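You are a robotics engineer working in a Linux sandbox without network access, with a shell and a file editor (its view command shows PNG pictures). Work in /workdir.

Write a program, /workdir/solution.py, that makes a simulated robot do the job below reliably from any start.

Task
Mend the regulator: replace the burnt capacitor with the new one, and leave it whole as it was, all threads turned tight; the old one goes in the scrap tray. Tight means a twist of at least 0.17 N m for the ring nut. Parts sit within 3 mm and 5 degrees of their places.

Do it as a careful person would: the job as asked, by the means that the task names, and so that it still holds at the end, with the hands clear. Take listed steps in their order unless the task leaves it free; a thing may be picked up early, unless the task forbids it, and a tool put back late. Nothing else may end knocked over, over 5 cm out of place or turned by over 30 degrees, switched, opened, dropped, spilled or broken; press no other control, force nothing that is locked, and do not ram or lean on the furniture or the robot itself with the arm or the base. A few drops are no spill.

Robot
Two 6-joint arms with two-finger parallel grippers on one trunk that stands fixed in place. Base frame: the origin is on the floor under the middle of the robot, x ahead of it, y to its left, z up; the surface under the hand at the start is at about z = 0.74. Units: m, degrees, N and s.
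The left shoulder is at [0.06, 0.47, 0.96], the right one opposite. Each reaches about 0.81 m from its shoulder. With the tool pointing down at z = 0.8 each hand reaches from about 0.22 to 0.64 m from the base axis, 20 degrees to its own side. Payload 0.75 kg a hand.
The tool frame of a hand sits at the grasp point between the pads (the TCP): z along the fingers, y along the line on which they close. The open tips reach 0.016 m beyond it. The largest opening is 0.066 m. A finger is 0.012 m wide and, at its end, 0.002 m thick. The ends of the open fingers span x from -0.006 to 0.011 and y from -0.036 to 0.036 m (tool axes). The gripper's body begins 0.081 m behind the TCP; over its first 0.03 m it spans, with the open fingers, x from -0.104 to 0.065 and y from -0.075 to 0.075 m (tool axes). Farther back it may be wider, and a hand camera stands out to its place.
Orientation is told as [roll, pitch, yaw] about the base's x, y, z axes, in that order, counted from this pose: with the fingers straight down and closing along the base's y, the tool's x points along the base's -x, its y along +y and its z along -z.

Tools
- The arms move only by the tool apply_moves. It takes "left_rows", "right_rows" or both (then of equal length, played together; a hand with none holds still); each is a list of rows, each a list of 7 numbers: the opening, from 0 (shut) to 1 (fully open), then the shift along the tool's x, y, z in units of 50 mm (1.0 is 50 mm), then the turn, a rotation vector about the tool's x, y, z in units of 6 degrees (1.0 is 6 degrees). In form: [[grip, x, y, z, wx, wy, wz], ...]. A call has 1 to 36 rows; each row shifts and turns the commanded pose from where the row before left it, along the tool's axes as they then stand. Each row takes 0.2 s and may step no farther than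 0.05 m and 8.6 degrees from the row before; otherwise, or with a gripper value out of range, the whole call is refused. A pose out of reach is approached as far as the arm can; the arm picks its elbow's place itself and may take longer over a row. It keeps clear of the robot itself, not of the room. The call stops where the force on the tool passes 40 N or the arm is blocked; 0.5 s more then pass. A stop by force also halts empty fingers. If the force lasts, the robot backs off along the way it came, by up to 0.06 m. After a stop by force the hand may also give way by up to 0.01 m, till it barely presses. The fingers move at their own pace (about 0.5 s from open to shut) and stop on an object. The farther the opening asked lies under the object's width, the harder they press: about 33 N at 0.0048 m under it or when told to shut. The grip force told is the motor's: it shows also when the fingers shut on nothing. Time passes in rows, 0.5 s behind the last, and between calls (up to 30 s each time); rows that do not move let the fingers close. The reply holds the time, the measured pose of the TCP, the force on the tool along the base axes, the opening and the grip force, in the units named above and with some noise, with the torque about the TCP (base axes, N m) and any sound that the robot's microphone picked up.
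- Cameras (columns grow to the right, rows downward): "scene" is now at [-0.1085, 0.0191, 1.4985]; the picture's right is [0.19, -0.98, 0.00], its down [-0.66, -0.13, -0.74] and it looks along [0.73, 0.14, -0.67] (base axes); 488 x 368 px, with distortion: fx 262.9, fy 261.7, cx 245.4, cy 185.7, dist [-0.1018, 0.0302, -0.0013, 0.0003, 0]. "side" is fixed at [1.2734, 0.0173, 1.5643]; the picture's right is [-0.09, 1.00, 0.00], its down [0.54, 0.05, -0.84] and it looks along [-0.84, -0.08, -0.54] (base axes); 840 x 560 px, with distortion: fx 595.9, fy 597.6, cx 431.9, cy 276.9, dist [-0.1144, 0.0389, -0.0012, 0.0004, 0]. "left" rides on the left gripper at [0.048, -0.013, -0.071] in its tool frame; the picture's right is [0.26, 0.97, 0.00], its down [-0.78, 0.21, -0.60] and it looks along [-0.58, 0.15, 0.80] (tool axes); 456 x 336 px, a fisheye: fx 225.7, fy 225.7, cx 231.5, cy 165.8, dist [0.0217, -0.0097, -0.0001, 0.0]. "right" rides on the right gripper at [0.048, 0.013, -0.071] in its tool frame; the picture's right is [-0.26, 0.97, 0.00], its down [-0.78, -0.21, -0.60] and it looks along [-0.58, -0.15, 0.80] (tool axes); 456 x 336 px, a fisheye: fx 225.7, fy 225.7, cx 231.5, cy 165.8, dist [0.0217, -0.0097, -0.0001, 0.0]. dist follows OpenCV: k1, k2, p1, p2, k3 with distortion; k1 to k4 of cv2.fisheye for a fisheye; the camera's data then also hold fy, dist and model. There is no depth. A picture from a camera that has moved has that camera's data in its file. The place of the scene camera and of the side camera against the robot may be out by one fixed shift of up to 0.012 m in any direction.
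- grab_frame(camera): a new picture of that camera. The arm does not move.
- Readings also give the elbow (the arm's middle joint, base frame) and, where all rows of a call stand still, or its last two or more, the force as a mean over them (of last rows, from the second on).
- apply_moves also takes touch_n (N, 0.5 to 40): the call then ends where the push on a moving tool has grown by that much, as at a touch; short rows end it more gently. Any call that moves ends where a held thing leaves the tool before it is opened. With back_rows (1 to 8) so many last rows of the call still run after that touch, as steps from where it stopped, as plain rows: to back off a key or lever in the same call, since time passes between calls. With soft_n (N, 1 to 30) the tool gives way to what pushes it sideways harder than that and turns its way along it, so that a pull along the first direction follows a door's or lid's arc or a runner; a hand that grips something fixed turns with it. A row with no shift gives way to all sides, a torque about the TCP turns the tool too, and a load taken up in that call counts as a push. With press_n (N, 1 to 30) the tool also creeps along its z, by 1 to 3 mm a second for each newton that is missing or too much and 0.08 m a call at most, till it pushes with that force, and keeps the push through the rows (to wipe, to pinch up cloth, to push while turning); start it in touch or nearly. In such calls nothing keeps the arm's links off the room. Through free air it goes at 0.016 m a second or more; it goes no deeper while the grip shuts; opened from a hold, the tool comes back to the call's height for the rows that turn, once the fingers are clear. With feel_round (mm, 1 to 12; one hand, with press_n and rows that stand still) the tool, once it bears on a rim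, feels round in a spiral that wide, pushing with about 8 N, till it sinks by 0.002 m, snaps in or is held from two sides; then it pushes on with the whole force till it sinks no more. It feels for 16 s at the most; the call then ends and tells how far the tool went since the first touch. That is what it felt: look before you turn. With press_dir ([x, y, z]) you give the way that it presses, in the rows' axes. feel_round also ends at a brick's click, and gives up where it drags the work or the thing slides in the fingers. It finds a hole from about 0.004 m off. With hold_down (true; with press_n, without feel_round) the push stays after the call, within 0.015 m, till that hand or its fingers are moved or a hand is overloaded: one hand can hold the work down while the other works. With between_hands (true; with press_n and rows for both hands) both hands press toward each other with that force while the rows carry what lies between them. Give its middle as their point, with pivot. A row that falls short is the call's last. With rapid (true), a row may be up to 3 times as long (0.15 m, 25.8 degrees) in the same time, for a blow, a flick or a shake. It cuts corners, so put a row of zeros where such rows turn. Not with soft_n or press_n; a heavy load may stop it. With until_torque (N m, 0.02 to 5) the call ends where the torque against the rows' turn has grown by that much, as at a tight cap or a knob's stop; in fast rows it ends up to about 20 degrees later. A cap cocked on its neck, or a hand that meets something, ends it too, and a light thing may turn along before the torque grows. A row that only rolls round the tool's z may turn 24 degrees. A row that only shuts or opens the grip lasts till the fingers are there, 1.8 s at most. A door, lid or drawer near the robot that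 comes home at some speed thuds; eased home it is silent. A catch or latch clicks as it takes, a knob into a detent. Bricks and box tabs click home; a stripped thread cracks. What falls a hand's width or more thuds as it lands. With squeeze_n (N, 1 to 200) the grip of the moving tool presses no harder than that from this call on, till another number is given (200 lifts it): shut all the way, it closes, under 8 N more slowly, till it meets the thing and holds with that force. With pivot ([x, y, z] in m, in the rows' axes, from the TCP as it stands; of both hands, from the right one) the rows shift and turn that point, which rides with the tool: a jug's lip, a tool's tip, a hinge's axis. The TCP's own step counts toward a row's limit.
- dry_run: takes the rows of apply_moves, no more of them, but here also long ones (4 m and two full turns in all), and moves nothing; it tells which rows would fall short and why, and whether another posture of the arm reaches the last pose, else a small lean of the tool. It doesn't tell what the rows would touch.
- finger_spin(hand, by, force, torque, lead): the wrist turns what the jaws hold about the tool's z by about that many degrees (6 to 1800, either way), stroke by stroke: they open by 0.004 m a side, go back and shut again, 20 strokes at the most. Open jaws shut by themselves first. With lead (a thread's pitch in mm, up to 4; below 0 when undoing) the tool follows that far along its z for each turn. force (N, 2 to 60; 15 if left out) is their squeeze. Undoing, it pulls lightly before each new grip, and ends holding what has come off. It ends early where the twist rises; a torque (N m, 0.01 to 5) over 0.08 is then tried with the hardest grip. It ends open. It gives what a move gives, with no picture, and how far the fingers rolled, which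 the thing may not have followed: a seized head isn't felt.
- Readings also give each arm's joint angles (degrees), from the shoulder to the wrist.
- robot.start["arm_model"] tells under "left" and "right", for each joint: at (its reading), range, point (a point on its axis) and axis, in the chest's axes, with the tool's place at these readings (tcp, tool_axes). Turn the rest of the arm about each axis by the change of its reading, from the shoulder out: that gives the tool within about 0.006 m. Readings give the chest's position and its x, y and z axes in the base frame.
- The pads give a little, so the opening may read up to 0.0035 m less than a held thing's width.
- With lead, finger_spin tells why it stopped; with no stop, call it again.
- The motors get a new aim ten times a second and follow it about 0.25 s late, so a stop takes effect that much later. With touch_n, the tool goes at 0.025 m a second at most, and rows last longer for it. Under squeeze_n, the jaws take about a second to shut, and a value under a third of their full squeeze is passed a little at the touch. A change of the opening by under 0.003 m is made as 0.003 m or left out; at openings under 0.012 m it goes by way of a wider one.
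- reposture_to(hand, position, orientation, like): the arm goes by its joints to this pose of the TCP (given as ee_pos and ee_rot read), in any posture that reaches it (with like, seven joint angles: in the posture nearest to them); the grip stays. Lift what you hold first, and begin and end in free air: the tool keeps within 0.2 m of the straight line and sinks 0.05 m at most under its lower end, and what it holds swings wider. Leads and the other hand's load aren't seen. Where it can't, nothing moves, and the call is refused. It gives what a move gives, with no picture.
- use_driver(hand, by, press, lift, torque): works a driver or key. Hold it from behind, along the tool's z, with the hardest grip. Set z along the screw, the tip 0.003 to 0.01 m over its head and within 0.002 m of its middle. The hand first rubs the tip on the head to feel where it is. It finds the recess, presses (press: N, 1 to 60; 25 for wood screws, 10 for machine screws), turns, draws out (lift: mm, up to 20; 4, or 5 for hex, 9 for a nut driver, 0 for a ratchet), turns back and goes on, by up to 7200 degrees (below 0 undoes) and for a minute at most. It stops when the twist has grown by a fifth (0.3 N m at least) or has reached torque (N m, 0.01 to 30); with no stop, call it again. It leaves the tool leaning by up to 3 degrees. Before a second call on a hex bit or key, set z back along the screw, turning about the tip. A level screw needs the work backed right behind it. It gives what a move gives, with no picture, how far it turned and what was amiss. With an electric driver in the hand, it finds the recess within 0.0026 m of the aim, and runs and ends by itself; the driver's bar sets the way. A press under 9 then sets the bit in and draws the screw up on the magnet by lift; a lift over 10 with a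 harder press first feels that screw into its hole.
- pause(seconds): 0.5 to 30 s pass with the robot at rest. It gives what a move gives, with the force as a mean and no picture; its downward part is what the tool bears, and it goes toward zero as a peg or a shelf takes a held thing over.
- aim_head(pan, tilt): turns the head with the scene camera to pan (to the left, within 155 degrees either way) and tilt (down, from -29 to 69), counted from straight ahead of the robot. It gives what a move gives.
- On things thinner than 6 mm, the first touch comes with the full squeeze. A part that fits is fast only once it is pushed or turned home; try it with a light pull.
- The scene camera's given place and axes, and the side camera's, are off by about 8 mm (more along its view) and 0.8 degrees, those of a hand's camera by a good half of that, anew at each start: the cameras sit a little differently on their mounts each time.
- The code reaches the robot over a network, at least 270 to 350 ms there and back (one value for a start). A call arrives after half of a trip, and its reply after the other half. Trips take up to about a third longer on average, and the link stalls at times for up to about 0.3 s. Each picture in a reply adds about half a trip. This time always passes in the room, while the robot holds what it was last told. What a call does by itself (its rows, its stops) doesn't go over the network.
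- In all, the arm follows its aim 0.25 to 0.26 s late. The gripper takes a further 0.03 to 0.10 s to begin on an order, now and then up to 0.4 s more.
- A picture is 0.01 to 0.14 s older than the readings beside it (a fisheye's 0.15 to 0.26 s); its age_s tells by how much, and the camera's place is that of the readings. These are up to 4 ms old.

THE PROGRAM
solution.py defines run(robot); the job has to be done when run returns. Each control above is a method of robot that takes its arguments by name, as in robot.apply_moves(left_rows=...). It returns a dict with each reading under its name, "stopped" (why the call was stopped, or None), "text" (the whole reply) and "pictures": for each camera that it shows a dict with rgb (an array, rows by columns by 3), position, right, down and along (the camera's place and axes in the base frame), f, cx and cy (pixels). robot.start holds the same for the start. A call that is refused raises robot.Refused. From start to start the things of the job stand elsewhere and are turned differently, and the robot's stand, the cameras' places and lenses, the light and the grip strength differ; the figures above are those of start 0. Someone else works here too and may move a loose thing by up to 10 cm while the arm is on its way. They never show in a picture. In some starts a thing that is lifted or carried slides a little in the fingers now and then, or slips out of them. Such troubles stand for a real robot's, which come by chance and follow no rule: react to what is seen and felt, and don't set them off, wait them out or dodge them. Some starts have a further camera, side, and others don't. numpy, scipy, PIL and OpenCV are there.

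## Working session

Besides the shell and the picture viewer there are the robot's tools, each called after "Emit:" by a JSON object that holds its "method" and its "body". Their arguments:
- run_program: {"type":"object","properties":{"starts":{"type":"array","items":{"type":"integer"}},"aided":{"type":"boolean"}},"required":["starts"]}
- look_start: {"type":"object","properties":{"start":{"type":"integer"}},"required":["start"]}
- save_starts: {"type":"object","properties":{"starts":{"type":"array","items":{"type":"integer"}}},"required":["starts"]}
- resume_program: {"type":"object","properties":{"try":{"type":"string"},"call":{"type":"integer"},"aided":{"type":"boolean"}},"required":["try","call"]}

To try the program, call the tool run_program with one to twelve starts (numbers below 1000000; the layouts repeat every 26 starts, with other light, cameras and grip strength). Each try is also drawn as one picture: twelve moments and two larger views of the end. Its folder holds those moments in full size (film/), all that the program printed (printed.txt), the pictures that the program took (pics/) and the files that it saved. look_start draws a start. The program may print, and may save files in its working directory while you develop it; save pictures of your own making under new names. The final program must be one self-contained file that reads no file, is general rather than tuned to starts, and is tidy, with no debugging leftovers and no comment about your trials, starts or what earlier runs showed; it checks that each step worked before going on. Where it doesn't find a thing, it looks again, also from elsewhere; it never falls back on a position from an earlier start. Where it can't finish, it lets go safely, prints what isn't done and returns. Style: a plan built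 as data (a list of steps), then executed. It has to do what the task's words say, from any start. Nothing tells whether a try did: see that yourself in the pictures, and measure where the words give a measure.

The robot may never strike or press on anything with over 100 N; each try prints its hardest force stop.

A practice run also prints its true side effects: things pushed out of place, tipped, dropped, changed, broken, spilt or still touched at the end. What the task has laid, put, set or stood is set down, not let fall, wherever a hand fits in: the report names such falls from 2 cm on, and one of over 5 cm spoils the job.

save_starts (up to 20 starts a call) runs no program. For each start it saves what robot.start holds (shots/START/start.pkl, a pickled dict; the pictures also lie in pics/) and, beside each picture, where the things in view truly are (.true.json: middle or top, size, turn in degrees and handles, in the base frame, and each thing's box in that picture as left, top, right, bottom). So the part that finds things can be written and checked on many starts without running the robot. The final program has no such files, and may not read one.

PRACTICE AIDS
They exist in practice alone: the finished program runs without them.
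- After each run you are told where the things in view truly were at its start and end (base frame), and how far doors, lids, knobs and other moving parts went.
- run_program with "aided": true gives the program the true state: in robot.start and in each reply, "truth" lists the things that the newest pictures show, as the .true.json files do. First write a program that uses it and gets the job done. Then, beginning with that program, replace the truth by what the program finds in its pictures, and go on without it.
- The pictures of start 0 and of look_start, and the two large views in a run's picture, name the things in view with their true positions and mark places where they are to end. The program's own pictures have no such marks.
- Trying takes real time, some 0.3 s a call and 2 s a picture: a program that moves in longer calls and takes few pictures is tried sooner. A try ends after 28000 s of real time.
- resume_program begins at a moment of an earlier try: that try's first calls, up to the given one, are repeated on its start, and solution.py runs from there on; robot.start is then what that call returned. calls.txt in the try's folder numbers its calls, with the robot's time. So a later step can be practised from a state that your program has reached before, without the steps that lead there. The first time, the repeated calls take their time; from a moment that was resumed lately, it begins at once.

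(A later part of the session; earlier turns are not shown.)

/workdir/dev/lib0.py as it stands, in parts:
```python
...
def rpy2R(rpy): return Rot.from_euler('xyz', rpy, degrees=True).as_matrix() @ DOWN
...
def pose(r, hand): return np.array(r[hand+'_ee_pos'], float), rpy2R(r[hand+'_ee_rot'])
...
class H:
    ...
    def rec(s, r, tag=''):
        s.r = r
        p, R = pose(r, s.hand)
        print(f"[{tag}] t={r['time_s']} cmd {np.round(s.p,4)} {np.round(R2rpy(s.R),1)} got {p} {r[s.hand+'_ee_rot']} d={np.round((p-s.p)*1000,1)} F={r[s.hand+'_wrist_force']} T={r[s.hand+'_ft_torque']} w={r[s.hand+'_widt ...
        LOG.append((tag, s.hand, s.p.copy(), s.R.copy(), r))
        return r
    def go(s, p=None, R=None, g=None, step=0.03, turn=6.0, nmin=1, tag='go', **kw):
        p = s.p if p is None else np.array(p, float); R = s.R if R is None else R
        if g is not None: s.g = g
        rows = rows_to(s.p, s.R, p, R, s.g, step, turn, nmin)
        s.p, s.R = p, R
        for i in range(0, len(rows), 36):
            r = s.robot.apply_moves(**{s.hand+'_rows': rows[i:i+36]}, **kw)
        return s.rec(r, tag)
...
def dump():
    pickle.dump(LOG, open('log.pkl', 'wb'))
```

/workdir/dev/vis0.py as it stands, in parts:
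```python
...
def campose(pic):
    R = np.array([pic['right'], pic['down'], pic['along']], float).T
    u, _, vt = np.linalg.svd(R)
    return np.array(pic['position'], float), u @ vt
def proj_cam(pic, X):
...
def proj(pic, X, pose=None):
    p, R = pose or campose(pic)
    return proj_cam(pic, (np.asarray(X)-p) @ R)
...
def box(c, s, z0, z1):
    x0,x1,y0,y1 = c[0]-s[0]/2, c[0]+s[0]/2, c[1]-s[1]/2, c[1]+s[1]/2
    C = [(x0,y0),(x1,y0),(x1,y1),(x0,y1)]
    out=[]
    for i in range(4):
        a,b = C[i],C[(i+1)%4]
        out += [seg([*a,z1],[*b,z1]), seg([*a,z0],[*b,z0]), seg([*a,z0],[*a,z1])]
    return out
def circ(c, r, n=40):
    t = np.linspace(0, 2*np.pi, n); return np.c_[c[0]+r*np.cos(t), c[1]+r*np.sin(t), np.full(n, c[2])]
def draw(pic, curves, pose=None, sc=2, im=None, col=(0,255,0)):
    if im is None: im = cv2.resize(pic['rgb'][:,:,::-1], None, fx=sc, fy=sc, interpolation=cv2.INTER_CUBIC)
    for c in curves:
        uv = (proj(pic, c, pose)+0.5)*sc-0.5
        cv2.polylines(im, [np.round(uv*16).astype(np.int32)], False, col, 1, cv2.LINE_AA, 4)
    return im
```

View /workdir/v/a.png

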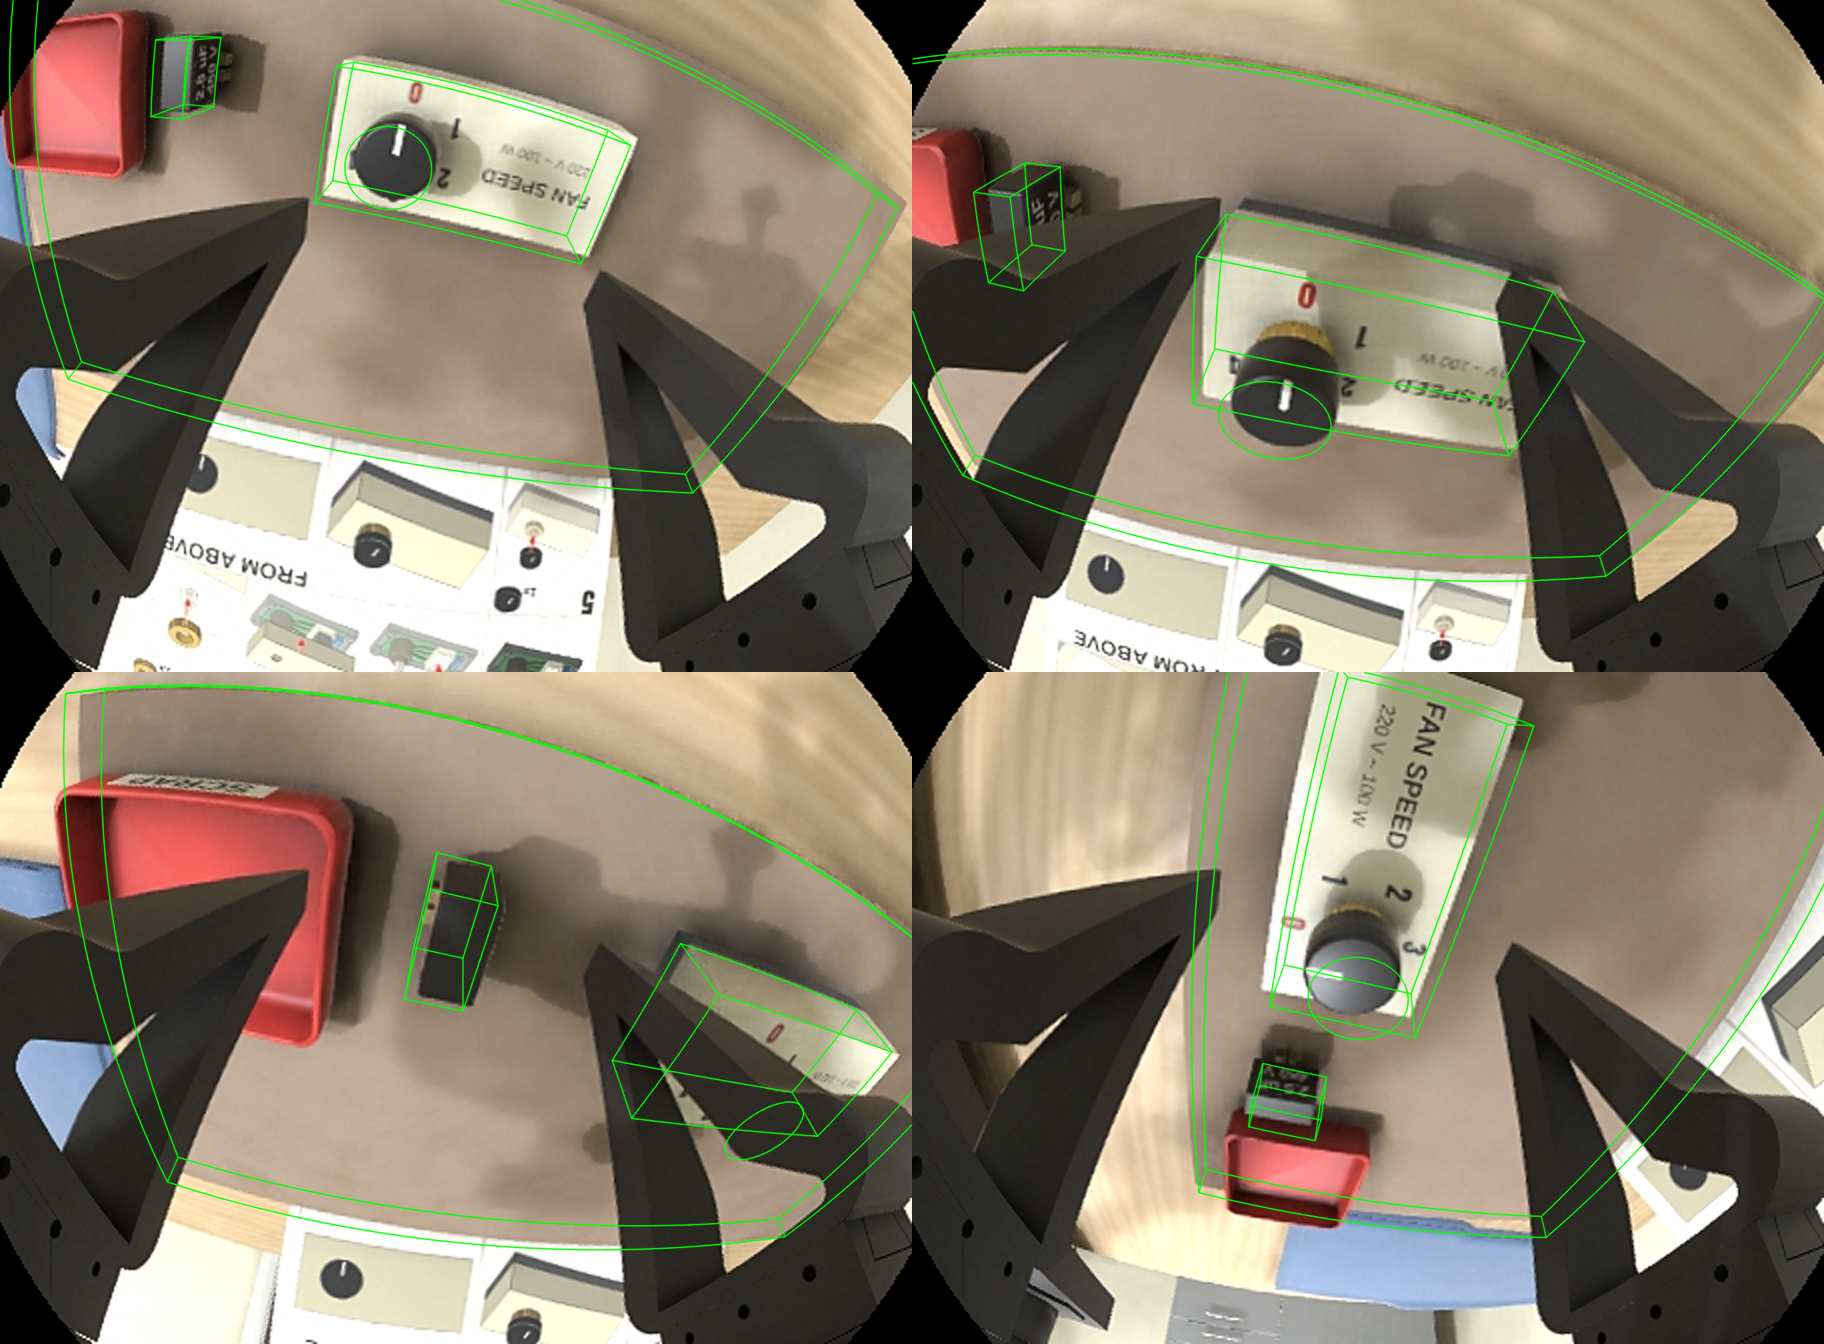

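```bash
cd /workdir/dev; cat > trk0.py <<'EOF'
from vis0 import *
def box_edges(lo, hi, step=0.003, which='tbv'):
    lo, hi = np.array(lo, float), np.array(hi, float)
    C = [(lo[0],lo[1]),(hi[0],lo[1]),(hi[0],hi[1]),(lo[0],hi[1])]
    P, T = [], []
    def add(a, b):
        a, b = np.array(a), np.array(b); L = np.linalg.norm(b-a); n = max(2, int(L/step))
        s = (np.arange(n)+0.5)/n
        P.append(a + s[:,None]*(b-a)); T.append(np.tile((b-a)/L, (n,1)))
    for i in range(4):
        a, b = C[i], C[(i+1)%4]
        if 't' in which: add([*a,hi[2]], [*b,hi[2]])
        if 'b' in which: add([*a,lo[2]], [*b,lo[2]])
        if 'v' in which: add([*a,lo[2]], [*a,hi[2]])
    return np.vstack(P), np.vstack(T)
def hidden_box(eye, P, lo, hi, eps=3e-4):
    d = P - eye; d = np.where(abs(d)<1e-9, 1e-9, d)
    a, b = (np.array(lo)+eps-eye)/d, (np.array(hi)-eps-eye)/d
    t0, t1 = np.minimum(a,b).max(1), np.maximum(a,b).min(1)
    return (t0 < t1) & (t0 < 1) & (t1 > 0)
def dark_mask(rgb):
    g = cv2.GaussianBlur(rgb, (0,0), 1).max(2)
    m = (g < 75).astype(np.uint8)
    n, lab = cv2.connectedComponents(m)
    keep = np.unique(np.r_[lab[-1], lab[:,0], lab[:,-1], lab[0,:5], lab[0,-5:]]); keep = keep[keep>0]
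    return cv2.dilate(np.isin(lab, keep).astype(np.uint8), np.ones((7,7))) > 0
def fit(pic, P, T, occl, pose=None, ranges=(12,8,5,3,2,2), mask=None, dbg=None):
    p, R = pose or campose(pic)
    img = np.log(cv2.GaussianBlur(pic['rgb'].astype(np.float32), (0,0), 0.7)+20)
    if mask is None: mask = dark_mask(pic['rgb'])
    Hh, W = mask.shape
    for rng in ranges:
        vis = np.ones(len(P), bool)
        for lo, hi in occl: vis &= ~hidden_box(p, P, lo, hi)
        uv = proj(pic, P, (p,R)); t = proj(pic, P+T*1e-4, (p,R))-uv; t /= np.linalg.norm(t,axis=1,keepdims=True)+1e-12
        vis &= (uv[:,0]>3)&(uv[:,0]<W-4)&(uv[:,1]>3)&(uv[:,1]<Hh-4)
        vis[vis] &= ~mask[uv[vis,1].round().astype(int), uv[vis,0].round().astype(int)]
        Pv, uv, t = P[vis], uv[vis], t[vis]; n = np.c_[-t[:,1], t[:,0]]
        s = np.arange(-rng-1, rng+1.01, 0.5)
        prof = 0
        for k in (-1.5,0,1.5):
            q = uv[:,None]+s[None,:,None]*n[:,None]+k*t[:,None]
            prof = prof + np.stack([map_coordinates(img[:,:,c], [q[...,1], q[...,0]], order=1, mode='nearest') for c in range(3)], -1)/3
        g = np.linalg.norm(prof[:,2:]-prof[:,:-2], axis=2); s = s[1:-1]
        pk = np.zeros_like(g); pk[:,1:-1] = g[:,1:-1]*((g[:,1:-1]>=g[:,2:])&(g[:,1:-1]>g[:,:-2]))
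        i = np.clip((np.minimum(pk,0.3)*np.exp(-0.5*(s/rng)**2)).argmax(1),1,len(s)-2); a = np.arange(len(i))
        g0,g1,g2 = g[a,i-1],g[a,i],g[a,i+1]
        off = s[i] + 0.5*np.clip(0.5*(g0-g2)/np.minimum(g0-2*g1+g2,-1e-9),-1,1)
        w0 = np.clip(pk[a,i]/0.1,0,1)**2
        tgt = uv+off[:,None]*n
        for it in range(4):
            Xc = (Pv-p)@R; u0 = proj_cam(pic,Xc); r = ((tgt-u0)*n).sum(1)
            Jx = np.stack([((proj_cam(pic,Xc+e*1e-5)-u0)*n).sum(1)/1e-5 for e in np.eye(3)],1)
            J = np.c_[-Jx, np.cross(Jx, Xc)]
            w = w0/(1+(r/(0.25*rng))**2)
            A = J.T@(J*w[:,None]) + np.diag([1/0.01**2]*3+[1/0.05**2]*3)
            d = np.linalg.solve(A, J.T@(w*r))
            p = p + R@d[:3]; R = R@Rot.from_rotvec(d[3:]).as_matrix()
    if dbg is not None: dbg.update(tgt=tgt, w=w, r=r, Pv=Pv, A=A)
    return p, R
EOF
cat > t2.py <<'EOF'
from trk0 import *
L = pickle.load(open('../runs/003_start0/log.pkl','rb'))
pics = [l[4]['pictures']['left'] for l in L if l[4].get('pictures')]
cov = ((0.413,0.155,0.775),(0.471,0.275,0.806)); brd=((0.367,-0.085,0.74),(0.687,0.515,0.764)); knob=((0.427,0.17,0.806),(0.457,0.2,0.833))
a=box_edges(*cov, which='tv'); b=box_edges(*brd, step=0.008, which='t')
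P=np.vstack([a[0],b[0]]);T=np.vstack([a[1],b[1]])
cur = box((0.442,0.215),(0.058,0.12),0.775,0.806)+box((0.527,0.215),(0.32,0.6),0.74,0.764)+box((0.427,0.075),(0.036,0.018),0.766,0.797)+[circ((0.442,0.185,0.833),0.015)]
poses=[]
for i,pic in enumerate(pics):
    d={}; p,R = fit(pic,P,T,[cov,brd,knob],dbg=d); p0,R0=campose(pic); poses.append((p,R))
    print(i, np.round((p-p0)*1000,1), np.round(Rot.from_matrix(R@R0.T).as_rotvec(degrees=True),2), len(d['r']), np.median(abs(d['r'])).round(2))
ims=[draw(pics[i],cur,poses[i]) for i in (4,7,9,10)]
cv2.imwrite('../v/a.png', np.vstack([np.hstack(ims[:2]),np.hstack(ims[2:])]))
EOF
python3 t2.py
```

```text
0 [-1.8 -2.3 -1.4] [-0.   -1.9  -0.24] 302 0.23
1 [ 21.8 -43.1  -4.6] [3.64 1.1  2.9 ] 99 0.06
2 [-5.6  7.1 -4.1] [-0.09 -1.71 -0.69] 80 0.13
3 [-12.8   5.2   5.5] [-1.13 -1.21 -1.27] 82 0.11
4 [-1.8  0.7 -0.3] [-0.77 -1.64 -0.53] 253 0.12
5 [-2.1  1.1  0.1] [-1.01 -1.63 -0.52] 218 0.12
6 [-2.   0.8  0.1] [-1.06 -1.55 -0.5 ] 214 0.15
7 [-0.6 -0.1 -2.8] [-0.98 -1.95 -0.6 ] 201 0.24
8 [ 5.9  4.1 -3.3] [-1.09 -1.23 -0.13] 204 0.19
9 [-2.6 -1.   0.8] [-1.3  -1.26 -0.44] 179 0.1
10 [ 0.  -4.3 -0.2] [-0.9  -2.03 -0.56] 184 0.15
11 [12.4 -8.8  1.5] [ 0.92  2.92 -0.37] 100 0.23
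```

View /workdir/v/a.png

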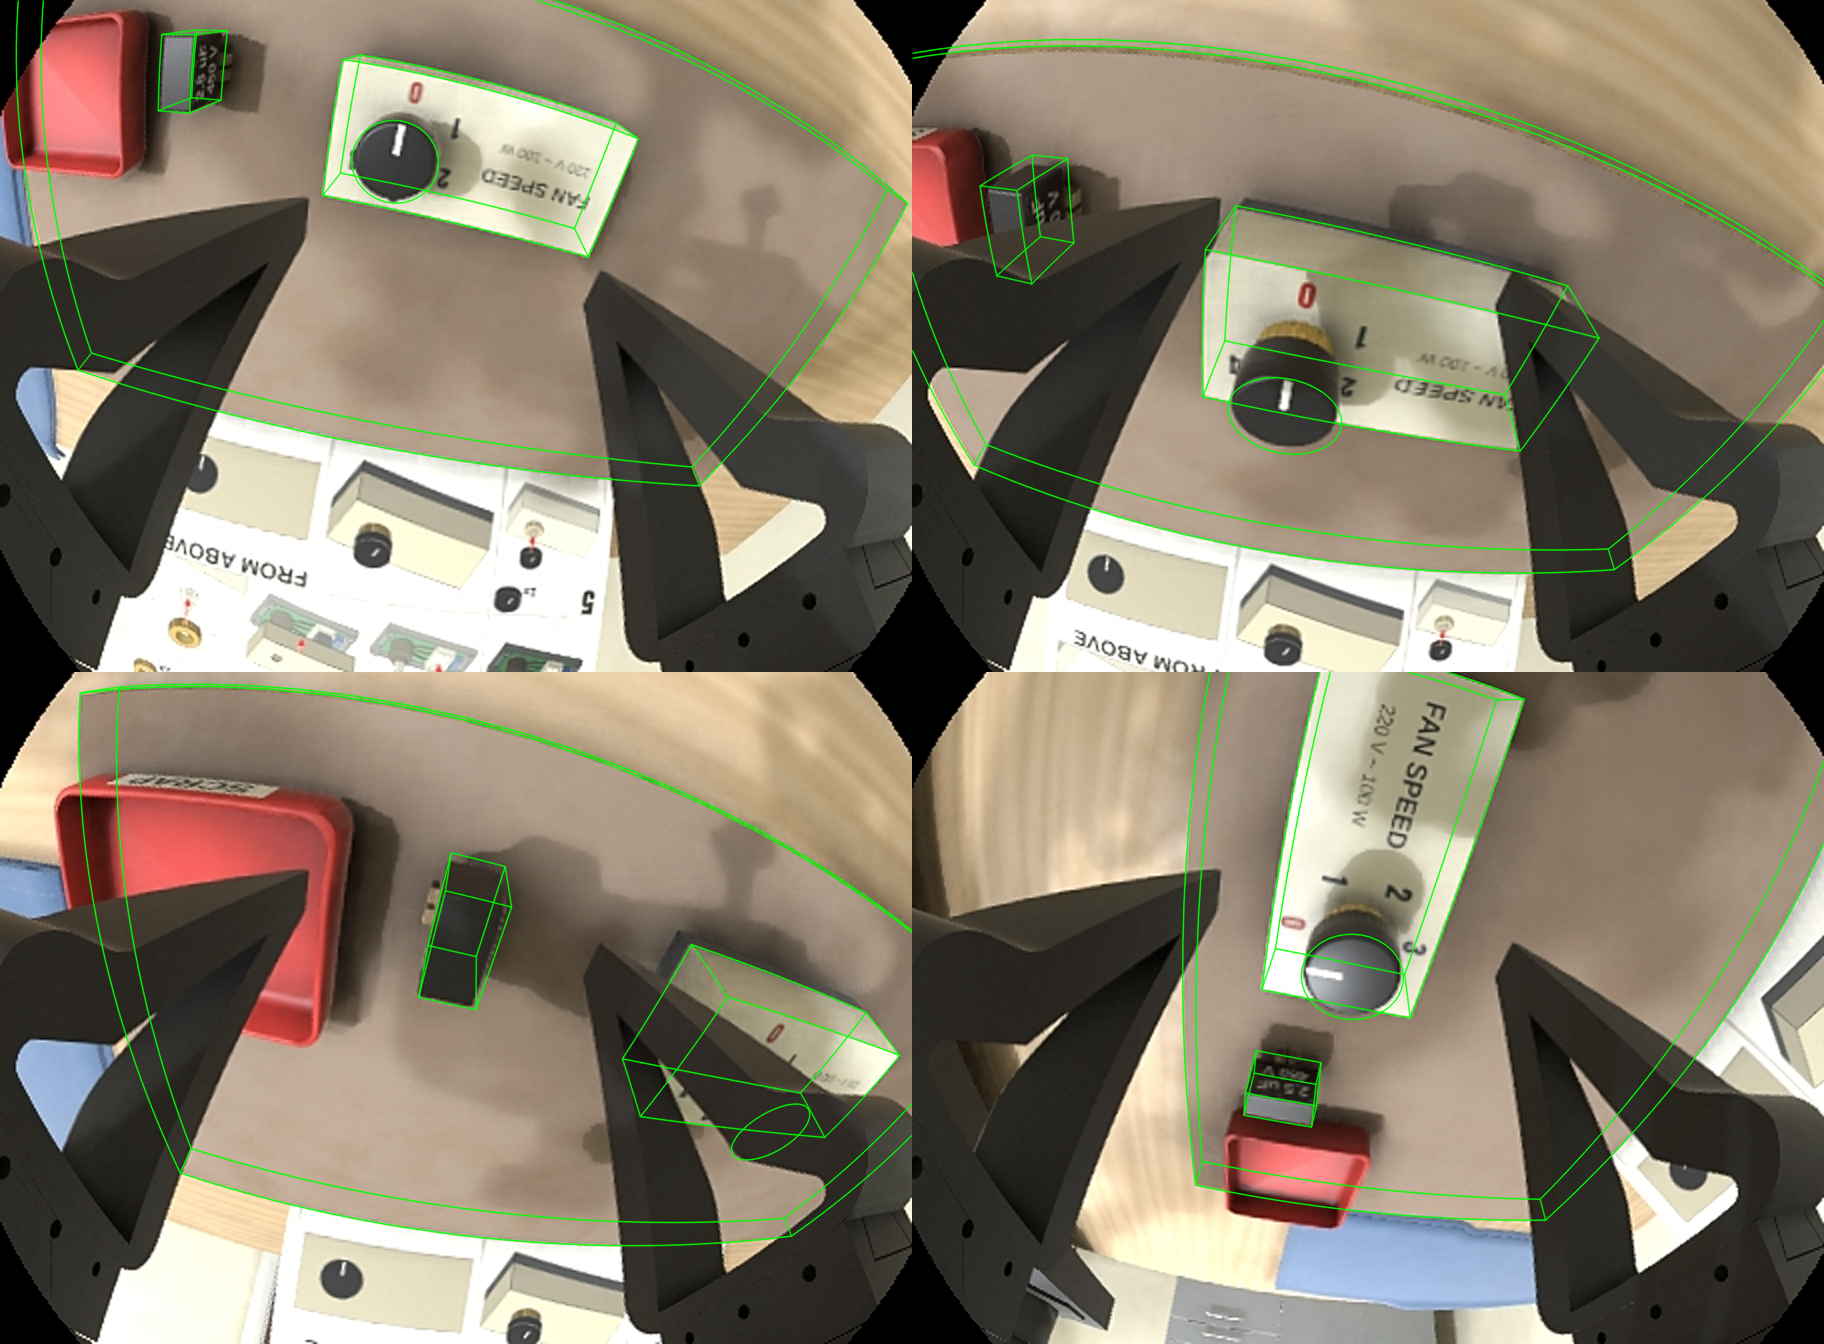

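```bash
cd /workdir/dev; cat > kin0.py <<'EOF'
import numpy as np
from scipy.spatial.transform import Rotation as Rot
class Kin:
    def __init__(s, start, hand):
        m = start['arm_model'][hand]; k = [0,1,3,4,5,6]
        s.q0 = np.radians(np.array(m['at'])[k]); s.lim = np.radians(np.array(m['range'])[k])
        c = np.array(start['chest position'])
        s.pt = np.array(m['point'])[k] + c; s.ax = np.array(m['axis'])[k]; s.ax /= np.linalg.norm(s.ax,axis=1,keepdims=True)
        s.p0 = np.array(m['tcp']) + c
        u,_,vt = np.linalg.svd(np.array(m['tool_axes']).T); s.R0 = u@vt
    def fk(s, q, jac=False):
        R = np.eye(3); t = np.zeros(3); A=[]; O=[]
        for a, o, d in zip(s.ax, s.pt, q - s.q0):
            A.append(R@a); O.append(R@o+t)
            Q = Rot.from_rotvec(a*d).as_matrix()
            t = t + R@(o - Q@o); R = R@Q
        p = R@s.p0+t; Rt = R@s.R0
        if not jac: return p, Rt
        A=np.array(A); O=np.array(O)
        return p, Rt, np.vstack([np.cross(A, p-O).T, A.T])
    def ik(s, p, R, q):
        q = np.array(q, float)
        for _ in range(50):
            p1,R1,J = s.fk(q, True)
            e = np.r_[p-p1, Rot.from_matrix(R@R1.T).as_rotvec()]
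            if np.abs(e).max()<1e-7: break
            d = np.linalg.solve(J.T@J+1e-6*np.eye(6), J.T@e); q += d*min(1,0.3/np.abs(d).max())
        return q
def qread(r, hand): return np.radians(np.array(r[hand+'_joint angles'])[[0,1,3,4,5,6]])
EOF
cat > t3.py <<'EOF'
from kin0 import *; from lib0 import *
np.set_printoptions(suppress=True, linewidth=200, precision=2)
st = pickle.load(open('../shots/0/start.pkl','rb')); K = Kin(st,'left')
L = pickle.load(open('../runs/003_start0/log.pkl','rb'))
qp = qread(st,'left')
for tag,h,pc,Rc,r in L:
    if 'left_ee_pos' not in r: continue
    q = qread(r,h); p,R = pose(r,h); p1,R1,J = K.fk(q,True)
    qm = K.ik(p,R,q); qc = K.ik(pc,Rc,q)
    tau = J.T@np.r_[r['left_wrist_force'], r['left_ft_torque']]
    print('fkerr',(p1-p)*1000,'dq',np.degrees(qm-qp).round(1),'cmd-meas',np.degrees(qc-qm),'tau',tau); qp=qm
EOF
python3 t3.py
```

```text
fkerr [-0.53 -0.37 -0.01] dq [ 6.7 13.3 -5.2 -0.1 -8.3  6.8] cmd-meas [ 0.18  0.68 -0.48  0.09 -0.69  0.07] tau [ 0.05  0.84  3.69  0.08  2.4  -0.01]
fkerr [-0.2  -0.59 -0.1 ] dq [-0.   0.1 -0.1  0.  -0.1 -0. ] cmd-meas [ 0.21  0.57 -0.39  0.05 -0.54  0.11] tau [ 0.02  0.44  3.13  0.06  2.24 -0.01]
fkerr [-0.1  -0.58  0.32] dq [ 0.   0.1 -0.1  0.   0.   0. ] cmd-meas [ 0.21  0.51 -0.29  0.05 -0.58  0.1 ] tau [ 0.04  0.46  3.29  0.03  2.32 -0.02]
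fkerr [-0.32  0.44 -0.32] dq [  6.5  20.2 -13.8 -20.6 -29.8  16.5] cmd-meas [ 0.32 -0.12  0.09 -0.38 -0.79  0.52] tau [-1.23  0.75  3.76  0.22  2.68  0.06]
fkerr [-0.11 -0.11 -0.09] dq [-12.6   5.7  -5.4   6.5  -4.  -15.2] cmd-meas [ 0.06  0.12 -0.34  0.12 -0.6  -0.16] tau [ 0.14  0.52  3.89  0.22  2.81 -0.06]
fkerr [-0.29 -0.51  0.15] dq [ 16.4  22.4 -40.2  -4.6  21.2  11.9] cmd-meas [-0.12 -1.    1.36 -0.19 -0.75  0.6 ] tau [-1.62  2.39  4.97  0.2   4.49  0.05]
fkerr [-0.1  -0.46  0.04] dq [ -2.3 -27.7  47.   17.9   4.7  -5.1] cmd-meas [-0.56 -1.59  1.13  0.75 -0.27 -0.79] tau [ 0.16 -0.33 -4.45 -0.1  -3.48 -0.07]
fkerr [-0.32 -0.09 -0.12] dq [ 2.7  4.2 -0.3  0.3 -3.9  2.8] cmd-meas [-0.29  0.1  -0.2   0.49 -0.62 -0.57] tau [-0.41  1.13  4.1  -0.22  2.8   0.01]
fkerr [-0.34 -0.14  0.28] dq [ 1.7 -0.6  5.2  0.1 -3.9  1.6] cmd-meas [-0.31 -1.66  0.63  0.41 -0.43 -0.59] tau [-0.33 -0.55 -4.47 -0.21 -2.78 -0.04]
fkerr [-0.16 -0.04 -0.05] dq [-0.  -2.5  8.5 -0.1 -6.   0.1] cmd-meas [-0.19 -1.45  0.46  0.51 -0.39 -0.65] tau [ 0.16  0.51 -3.73 -0.02 -2.51 -0.04]
fkerr [-0.02 -0.1   0.24] dq [  8.4  16.7 -36.1   0.1  18.4   8.1] cmd-meas [ 0.09 -0.05  0.13  0.42 -0.52 -0.1 ] tau [-0.32  1.39  4.58 -0.09  3.27 -0.01]
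fkerr [-0.52 -0.45 -0.  ] dq [ 1.3 -0.   7.1 -0.  -7.5  1.3] cmd-meas [ 0.1   0.21  0.61  0.45 -0.84 -0.06] tau [ 0.26 -2.32 -1.55 -0.06 -0.08 -0.06]
fkerr [-0.4  -0.05  0.21] dq [ 0.  -1.4 -3.2 -0.   6.6 -0. ] cmd-meas [ 0.06 -1.82  0.16  0.46 -0.35 -0.05] tau [ 0.12  3.42  1.48 -0.05 -0.55 -0.04]
fkerr [-0.49 -0.29 -0.11] dq [ -14.4  -13.9   23.     0.1   -9.8 -104.3] cmd-meas [-0.25 -1.34  0.52  0.29 -0.58 -0.47] tau [ 0.34  0.19 -4.14  0.21 -2.84  0.04]
fkerr [-0.28  0.33 -0.15] dq [-0.1 -0.1  0.2  0.1 -0.2 -0.3] cmd-meas [-0.19 -1.23  0.32  0.21 -0.42 -0.19] tau [ 0.14 -0.03 -4.08  0.07 -2.74  0.05]
```

```bash
cd /workdir/dev; cat > e2.py <<'EOF'
def run(robot):
    L = H(robot, 'left')
    try:
        print(robot.dry_run(left_rows=[[1,0,0,0,0,0,0]])['text'])
        print(robot.dry_run(left_rows=[[1,0,0,0,0,0,0],[1,-10,0,0,0,0,0]])['text'])
        c = np.array([0.442, 0.185, 0.88]); D = rpy2R([0,0,0])
        L.go(c+[0,0,0.05], D)
        for k in range(2):
            for d in np.r_[np.eye(3), -np.eye(3)]:
                L.go(c+d*0.025, D, tag='out'); L.go(c, D, tag='in')
        for i in range(12): L.go(L.p+[0,0,0.002], tag='up2')
        for i in range(12): L.go(L.p-[0,0,0.002], tag='dn2')
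        for i in range(8): L.go(L.p+[0.001,0,0], tag='x1')
        for i in range(10): L.go(L.p-[0.001,0,0], tag='-x1')
        for i in range(3): L.rec(robot.pause(seconds=3), 'pause')
        L.go(nmin=3); L.go(nmin=3)
    finally:
        dump()
EOF
cat lib0.py e2.py > ../solution.py
```

```text
(no output)
```

Emit:
{"method": "run_program", "body": {"starts": [0], "aided": true}}

```text
start 0: the program ran to its end; ended at 85 s after 74 calls; force stops 0; side effects: none; picture: runs/004_start0/film.png
truly, at the start (base frame, m): regulator cover middle [0.442, 0.215, 0.79], turned -90.0 degrees; new capacitor middle [0.427, 0.075, 0.781], turned -90.0 degrees; ring nut middle [0.442, 0.185, 0.81], turned -90.0 degrees; speed knob middle [0.442, 0.185, 0.825], turned -90.0 degrees; scrap tray top [0.442, -0.02, 0.768], turned -90.0 degrees; scrap tray middle [0.442, -0.02, 0.776], turned -90.0 degrees; regulator base middle [0.442, 0.215, 0.795], turned -90.0 degrees; brown job board middle [0.527, 0.215, 0.755], turned -90.0 degrees
truly, at the end (base frame, m): regulator cover middle [0.442, 0.215, 0.79], turned -90.0 degrees; new capacitor middle [0.427, 0.075, 0.781], turned -90.0 degrees; ring nut middle [0.442, 0.185, 0.81], turned -90.0 degrees; speed knob middle [0.442, 0.185, 0.825], turned -90.0 degrees; scrap tray top [0.442, -0.02, 0.768], turned -90.0 degrees; regulator base middle [0.442, 0.215, 0.795], turned -90.0 degrees; brown job board middle [0.527, 0.215, 0.755], turned -90.0 degrees; scrap tray middle [0.442, -0.02, 0.776], turned -90.0 degrees; leaflet middle [0.797, 0.215, 0.873], turned -90.0 degrees
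 cmd [0.445 0.185 0.88 ] [0. 0. 0.] got [0.4468 0.1865 0.8776] [0.4, 0.3, 0.0] d=[ 1.8  1.5 -2.4] F=[7.9, -5.0, 1.3] T=[0.19, 0.34, 0.03] w=0.066 gf=0.0 q=[36.3, 30.3, 0.0, 81.5, -0.2, 68.7, 36.3] stop=None pics=[]
[-x1] t=66.8 cmd [0.444 0.185 0.88 ] [0. 0. 0.] got [0.4465 0.186  0.8773] [0.4, 0.3, 0.0] d=[ 2.5  1.  -2.7] F=[7.5, -5.3, 1.2] T=[0.24, 0.3, -0.03] w=0.066 gf=0.0 q=[36.4, 30.3, 0.0, 81.6, -0.2, 68.6, 36.4] stop=None pics=[]
[-x1] t=67.8 cmd [0.443 0.185 0.88 ] [0. 0. 0.] got [0.4447 0.1867 0.8748] [0.6, 0.5, 0.0] d=[ 1.7  1.7 -5.2] F=[10.5, -6.8, 0.0] T=[0.21, 0.32, 0.0] w=0.066 gf=0.1 q=[36.4, 30.3, 0.0, 82.1, -0.2, 68.3, 36.5] stop=None pics=[]
[-x1] t=68.8 cmd [0.442 0.185 0.88 ] [0. 0. 0.] got [0.4439 0.1866 0.8746] [0.6, 0.5, 0.0] d=[ 1.9  1.6 -5.4] F=[10.3, -7.9, 0.5] T=[0.21, 0.23, 0.0] w=0.066 gf=0.0 q=[36.5, 30.3, 0.0, 82.2, -0.2, 68.3, 36.5] stop=None pics=[]
[-x1] t=69.9 cmd [0.441 0.185 0.88 ] [0. 0. 0.] got [0.4431 0.1866 0.8738] [0.6, 0.6, 0.0] d=[ 2.1  1.6 -6.2] F=[10.4, -7.5, -0.9] T=[0.22, 0.32, -0.04] w=0.066 gf=0.1 q=[36.6, 30.3, 0.0, 82.4, -0.2, 68.2, 36.6] stop=None pics=[]
[-x1] t=70.9 cmd [0.44  0.185 0.88 ] [0. 0. 0.] got [0.4416 0.1859 0.8726] [0.7, 0.6, 0.0] d=[ 1.6  0.9 -7.4] F=[11.1, -7.7, -0.2] T=[0.21, 0.32, -0.05] w=0.066 gf=0.0 q=[36.7, 30.2, 0.0, 82.7, -0.2, 68.0, 36.7] stop=None pics=[]
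[pause] t=74.7 cmd [0.44  0.185 0.88 ] [0. 0. 0.] got [0.4413 0.186  0.8726] [0.7, 0.6, 0.0] d=[ 1.3  1.  -7.4] F=[8.8, -6.4, -0.4] T=[0.21, 0.24, -0.01] w=0.066 gf=0.1 q=[36.7, 30.2, 0.0, 82.8, -0.2, 68.0, 36.7] stop=None pics=[]
[pause] t=78.5 cmd [0.44  0.185 0.88 ] [0. 0. 0.] got [0.4411 0.186  0.8728] [0.6, 0.6, 0.0] d=[ 1.1  1.  -7.2] F=[7.0, -5.9, -1.3] T=[0.16, 0.23, 0.01] w=0.066 gf=0.0 q=[36.8, 30.1, 0.0, 82.8, -0.2, 67.9, 36.7] stop=None pics=[]
[pause] t=82.3 cmd [0.44  0.185 0.88 ] [0. 0. 0.] got [0.4411 0.1861 0.8732] [0.6, 0.6, 0.0] d=[ 1.1  1.1 -6.8] F=[5.7, -3.8, -1.5] T=[0.11, 0.16, 0.0] w=0.066 gf=0.1 q=[36.8, 30.1, 0.0, 82.9, -0.2, 67.9, 36.8] stop=None pics=[]
[go] t=83.7 cmd [0.44  0.185 0.88 ] [0. 0. 0.] got [0.441  0.1861 0.8733] [0.6, 0.5, 0.0] d=[ 1.   1.1 -6.7] F=[6.2, -3.5, -1.0] T=[0.11, 0.16, -0.07] w=0.066 gf=0.0 q=[36.8, 30.0, 0.0, 82.9, -0.2, 67.9, 36.8] stop=None pics=[]
[go] t=85.1 cmd [0.44  0.185 0.88 ] [0. 0. 0.] got [0.441  0.186  0.8734] [0.6, 0.5, 0.0] d=[ 1.   1.  -6.6] F=[4.5, -3.5, -1.2] T=[0.07, 0.12, 0.0] w=0.066 gf=0.0 q=[36.8, 30.0, 0.0, 82.9, -0.2, 67.9, 36.8] stop=None pics=[]
```

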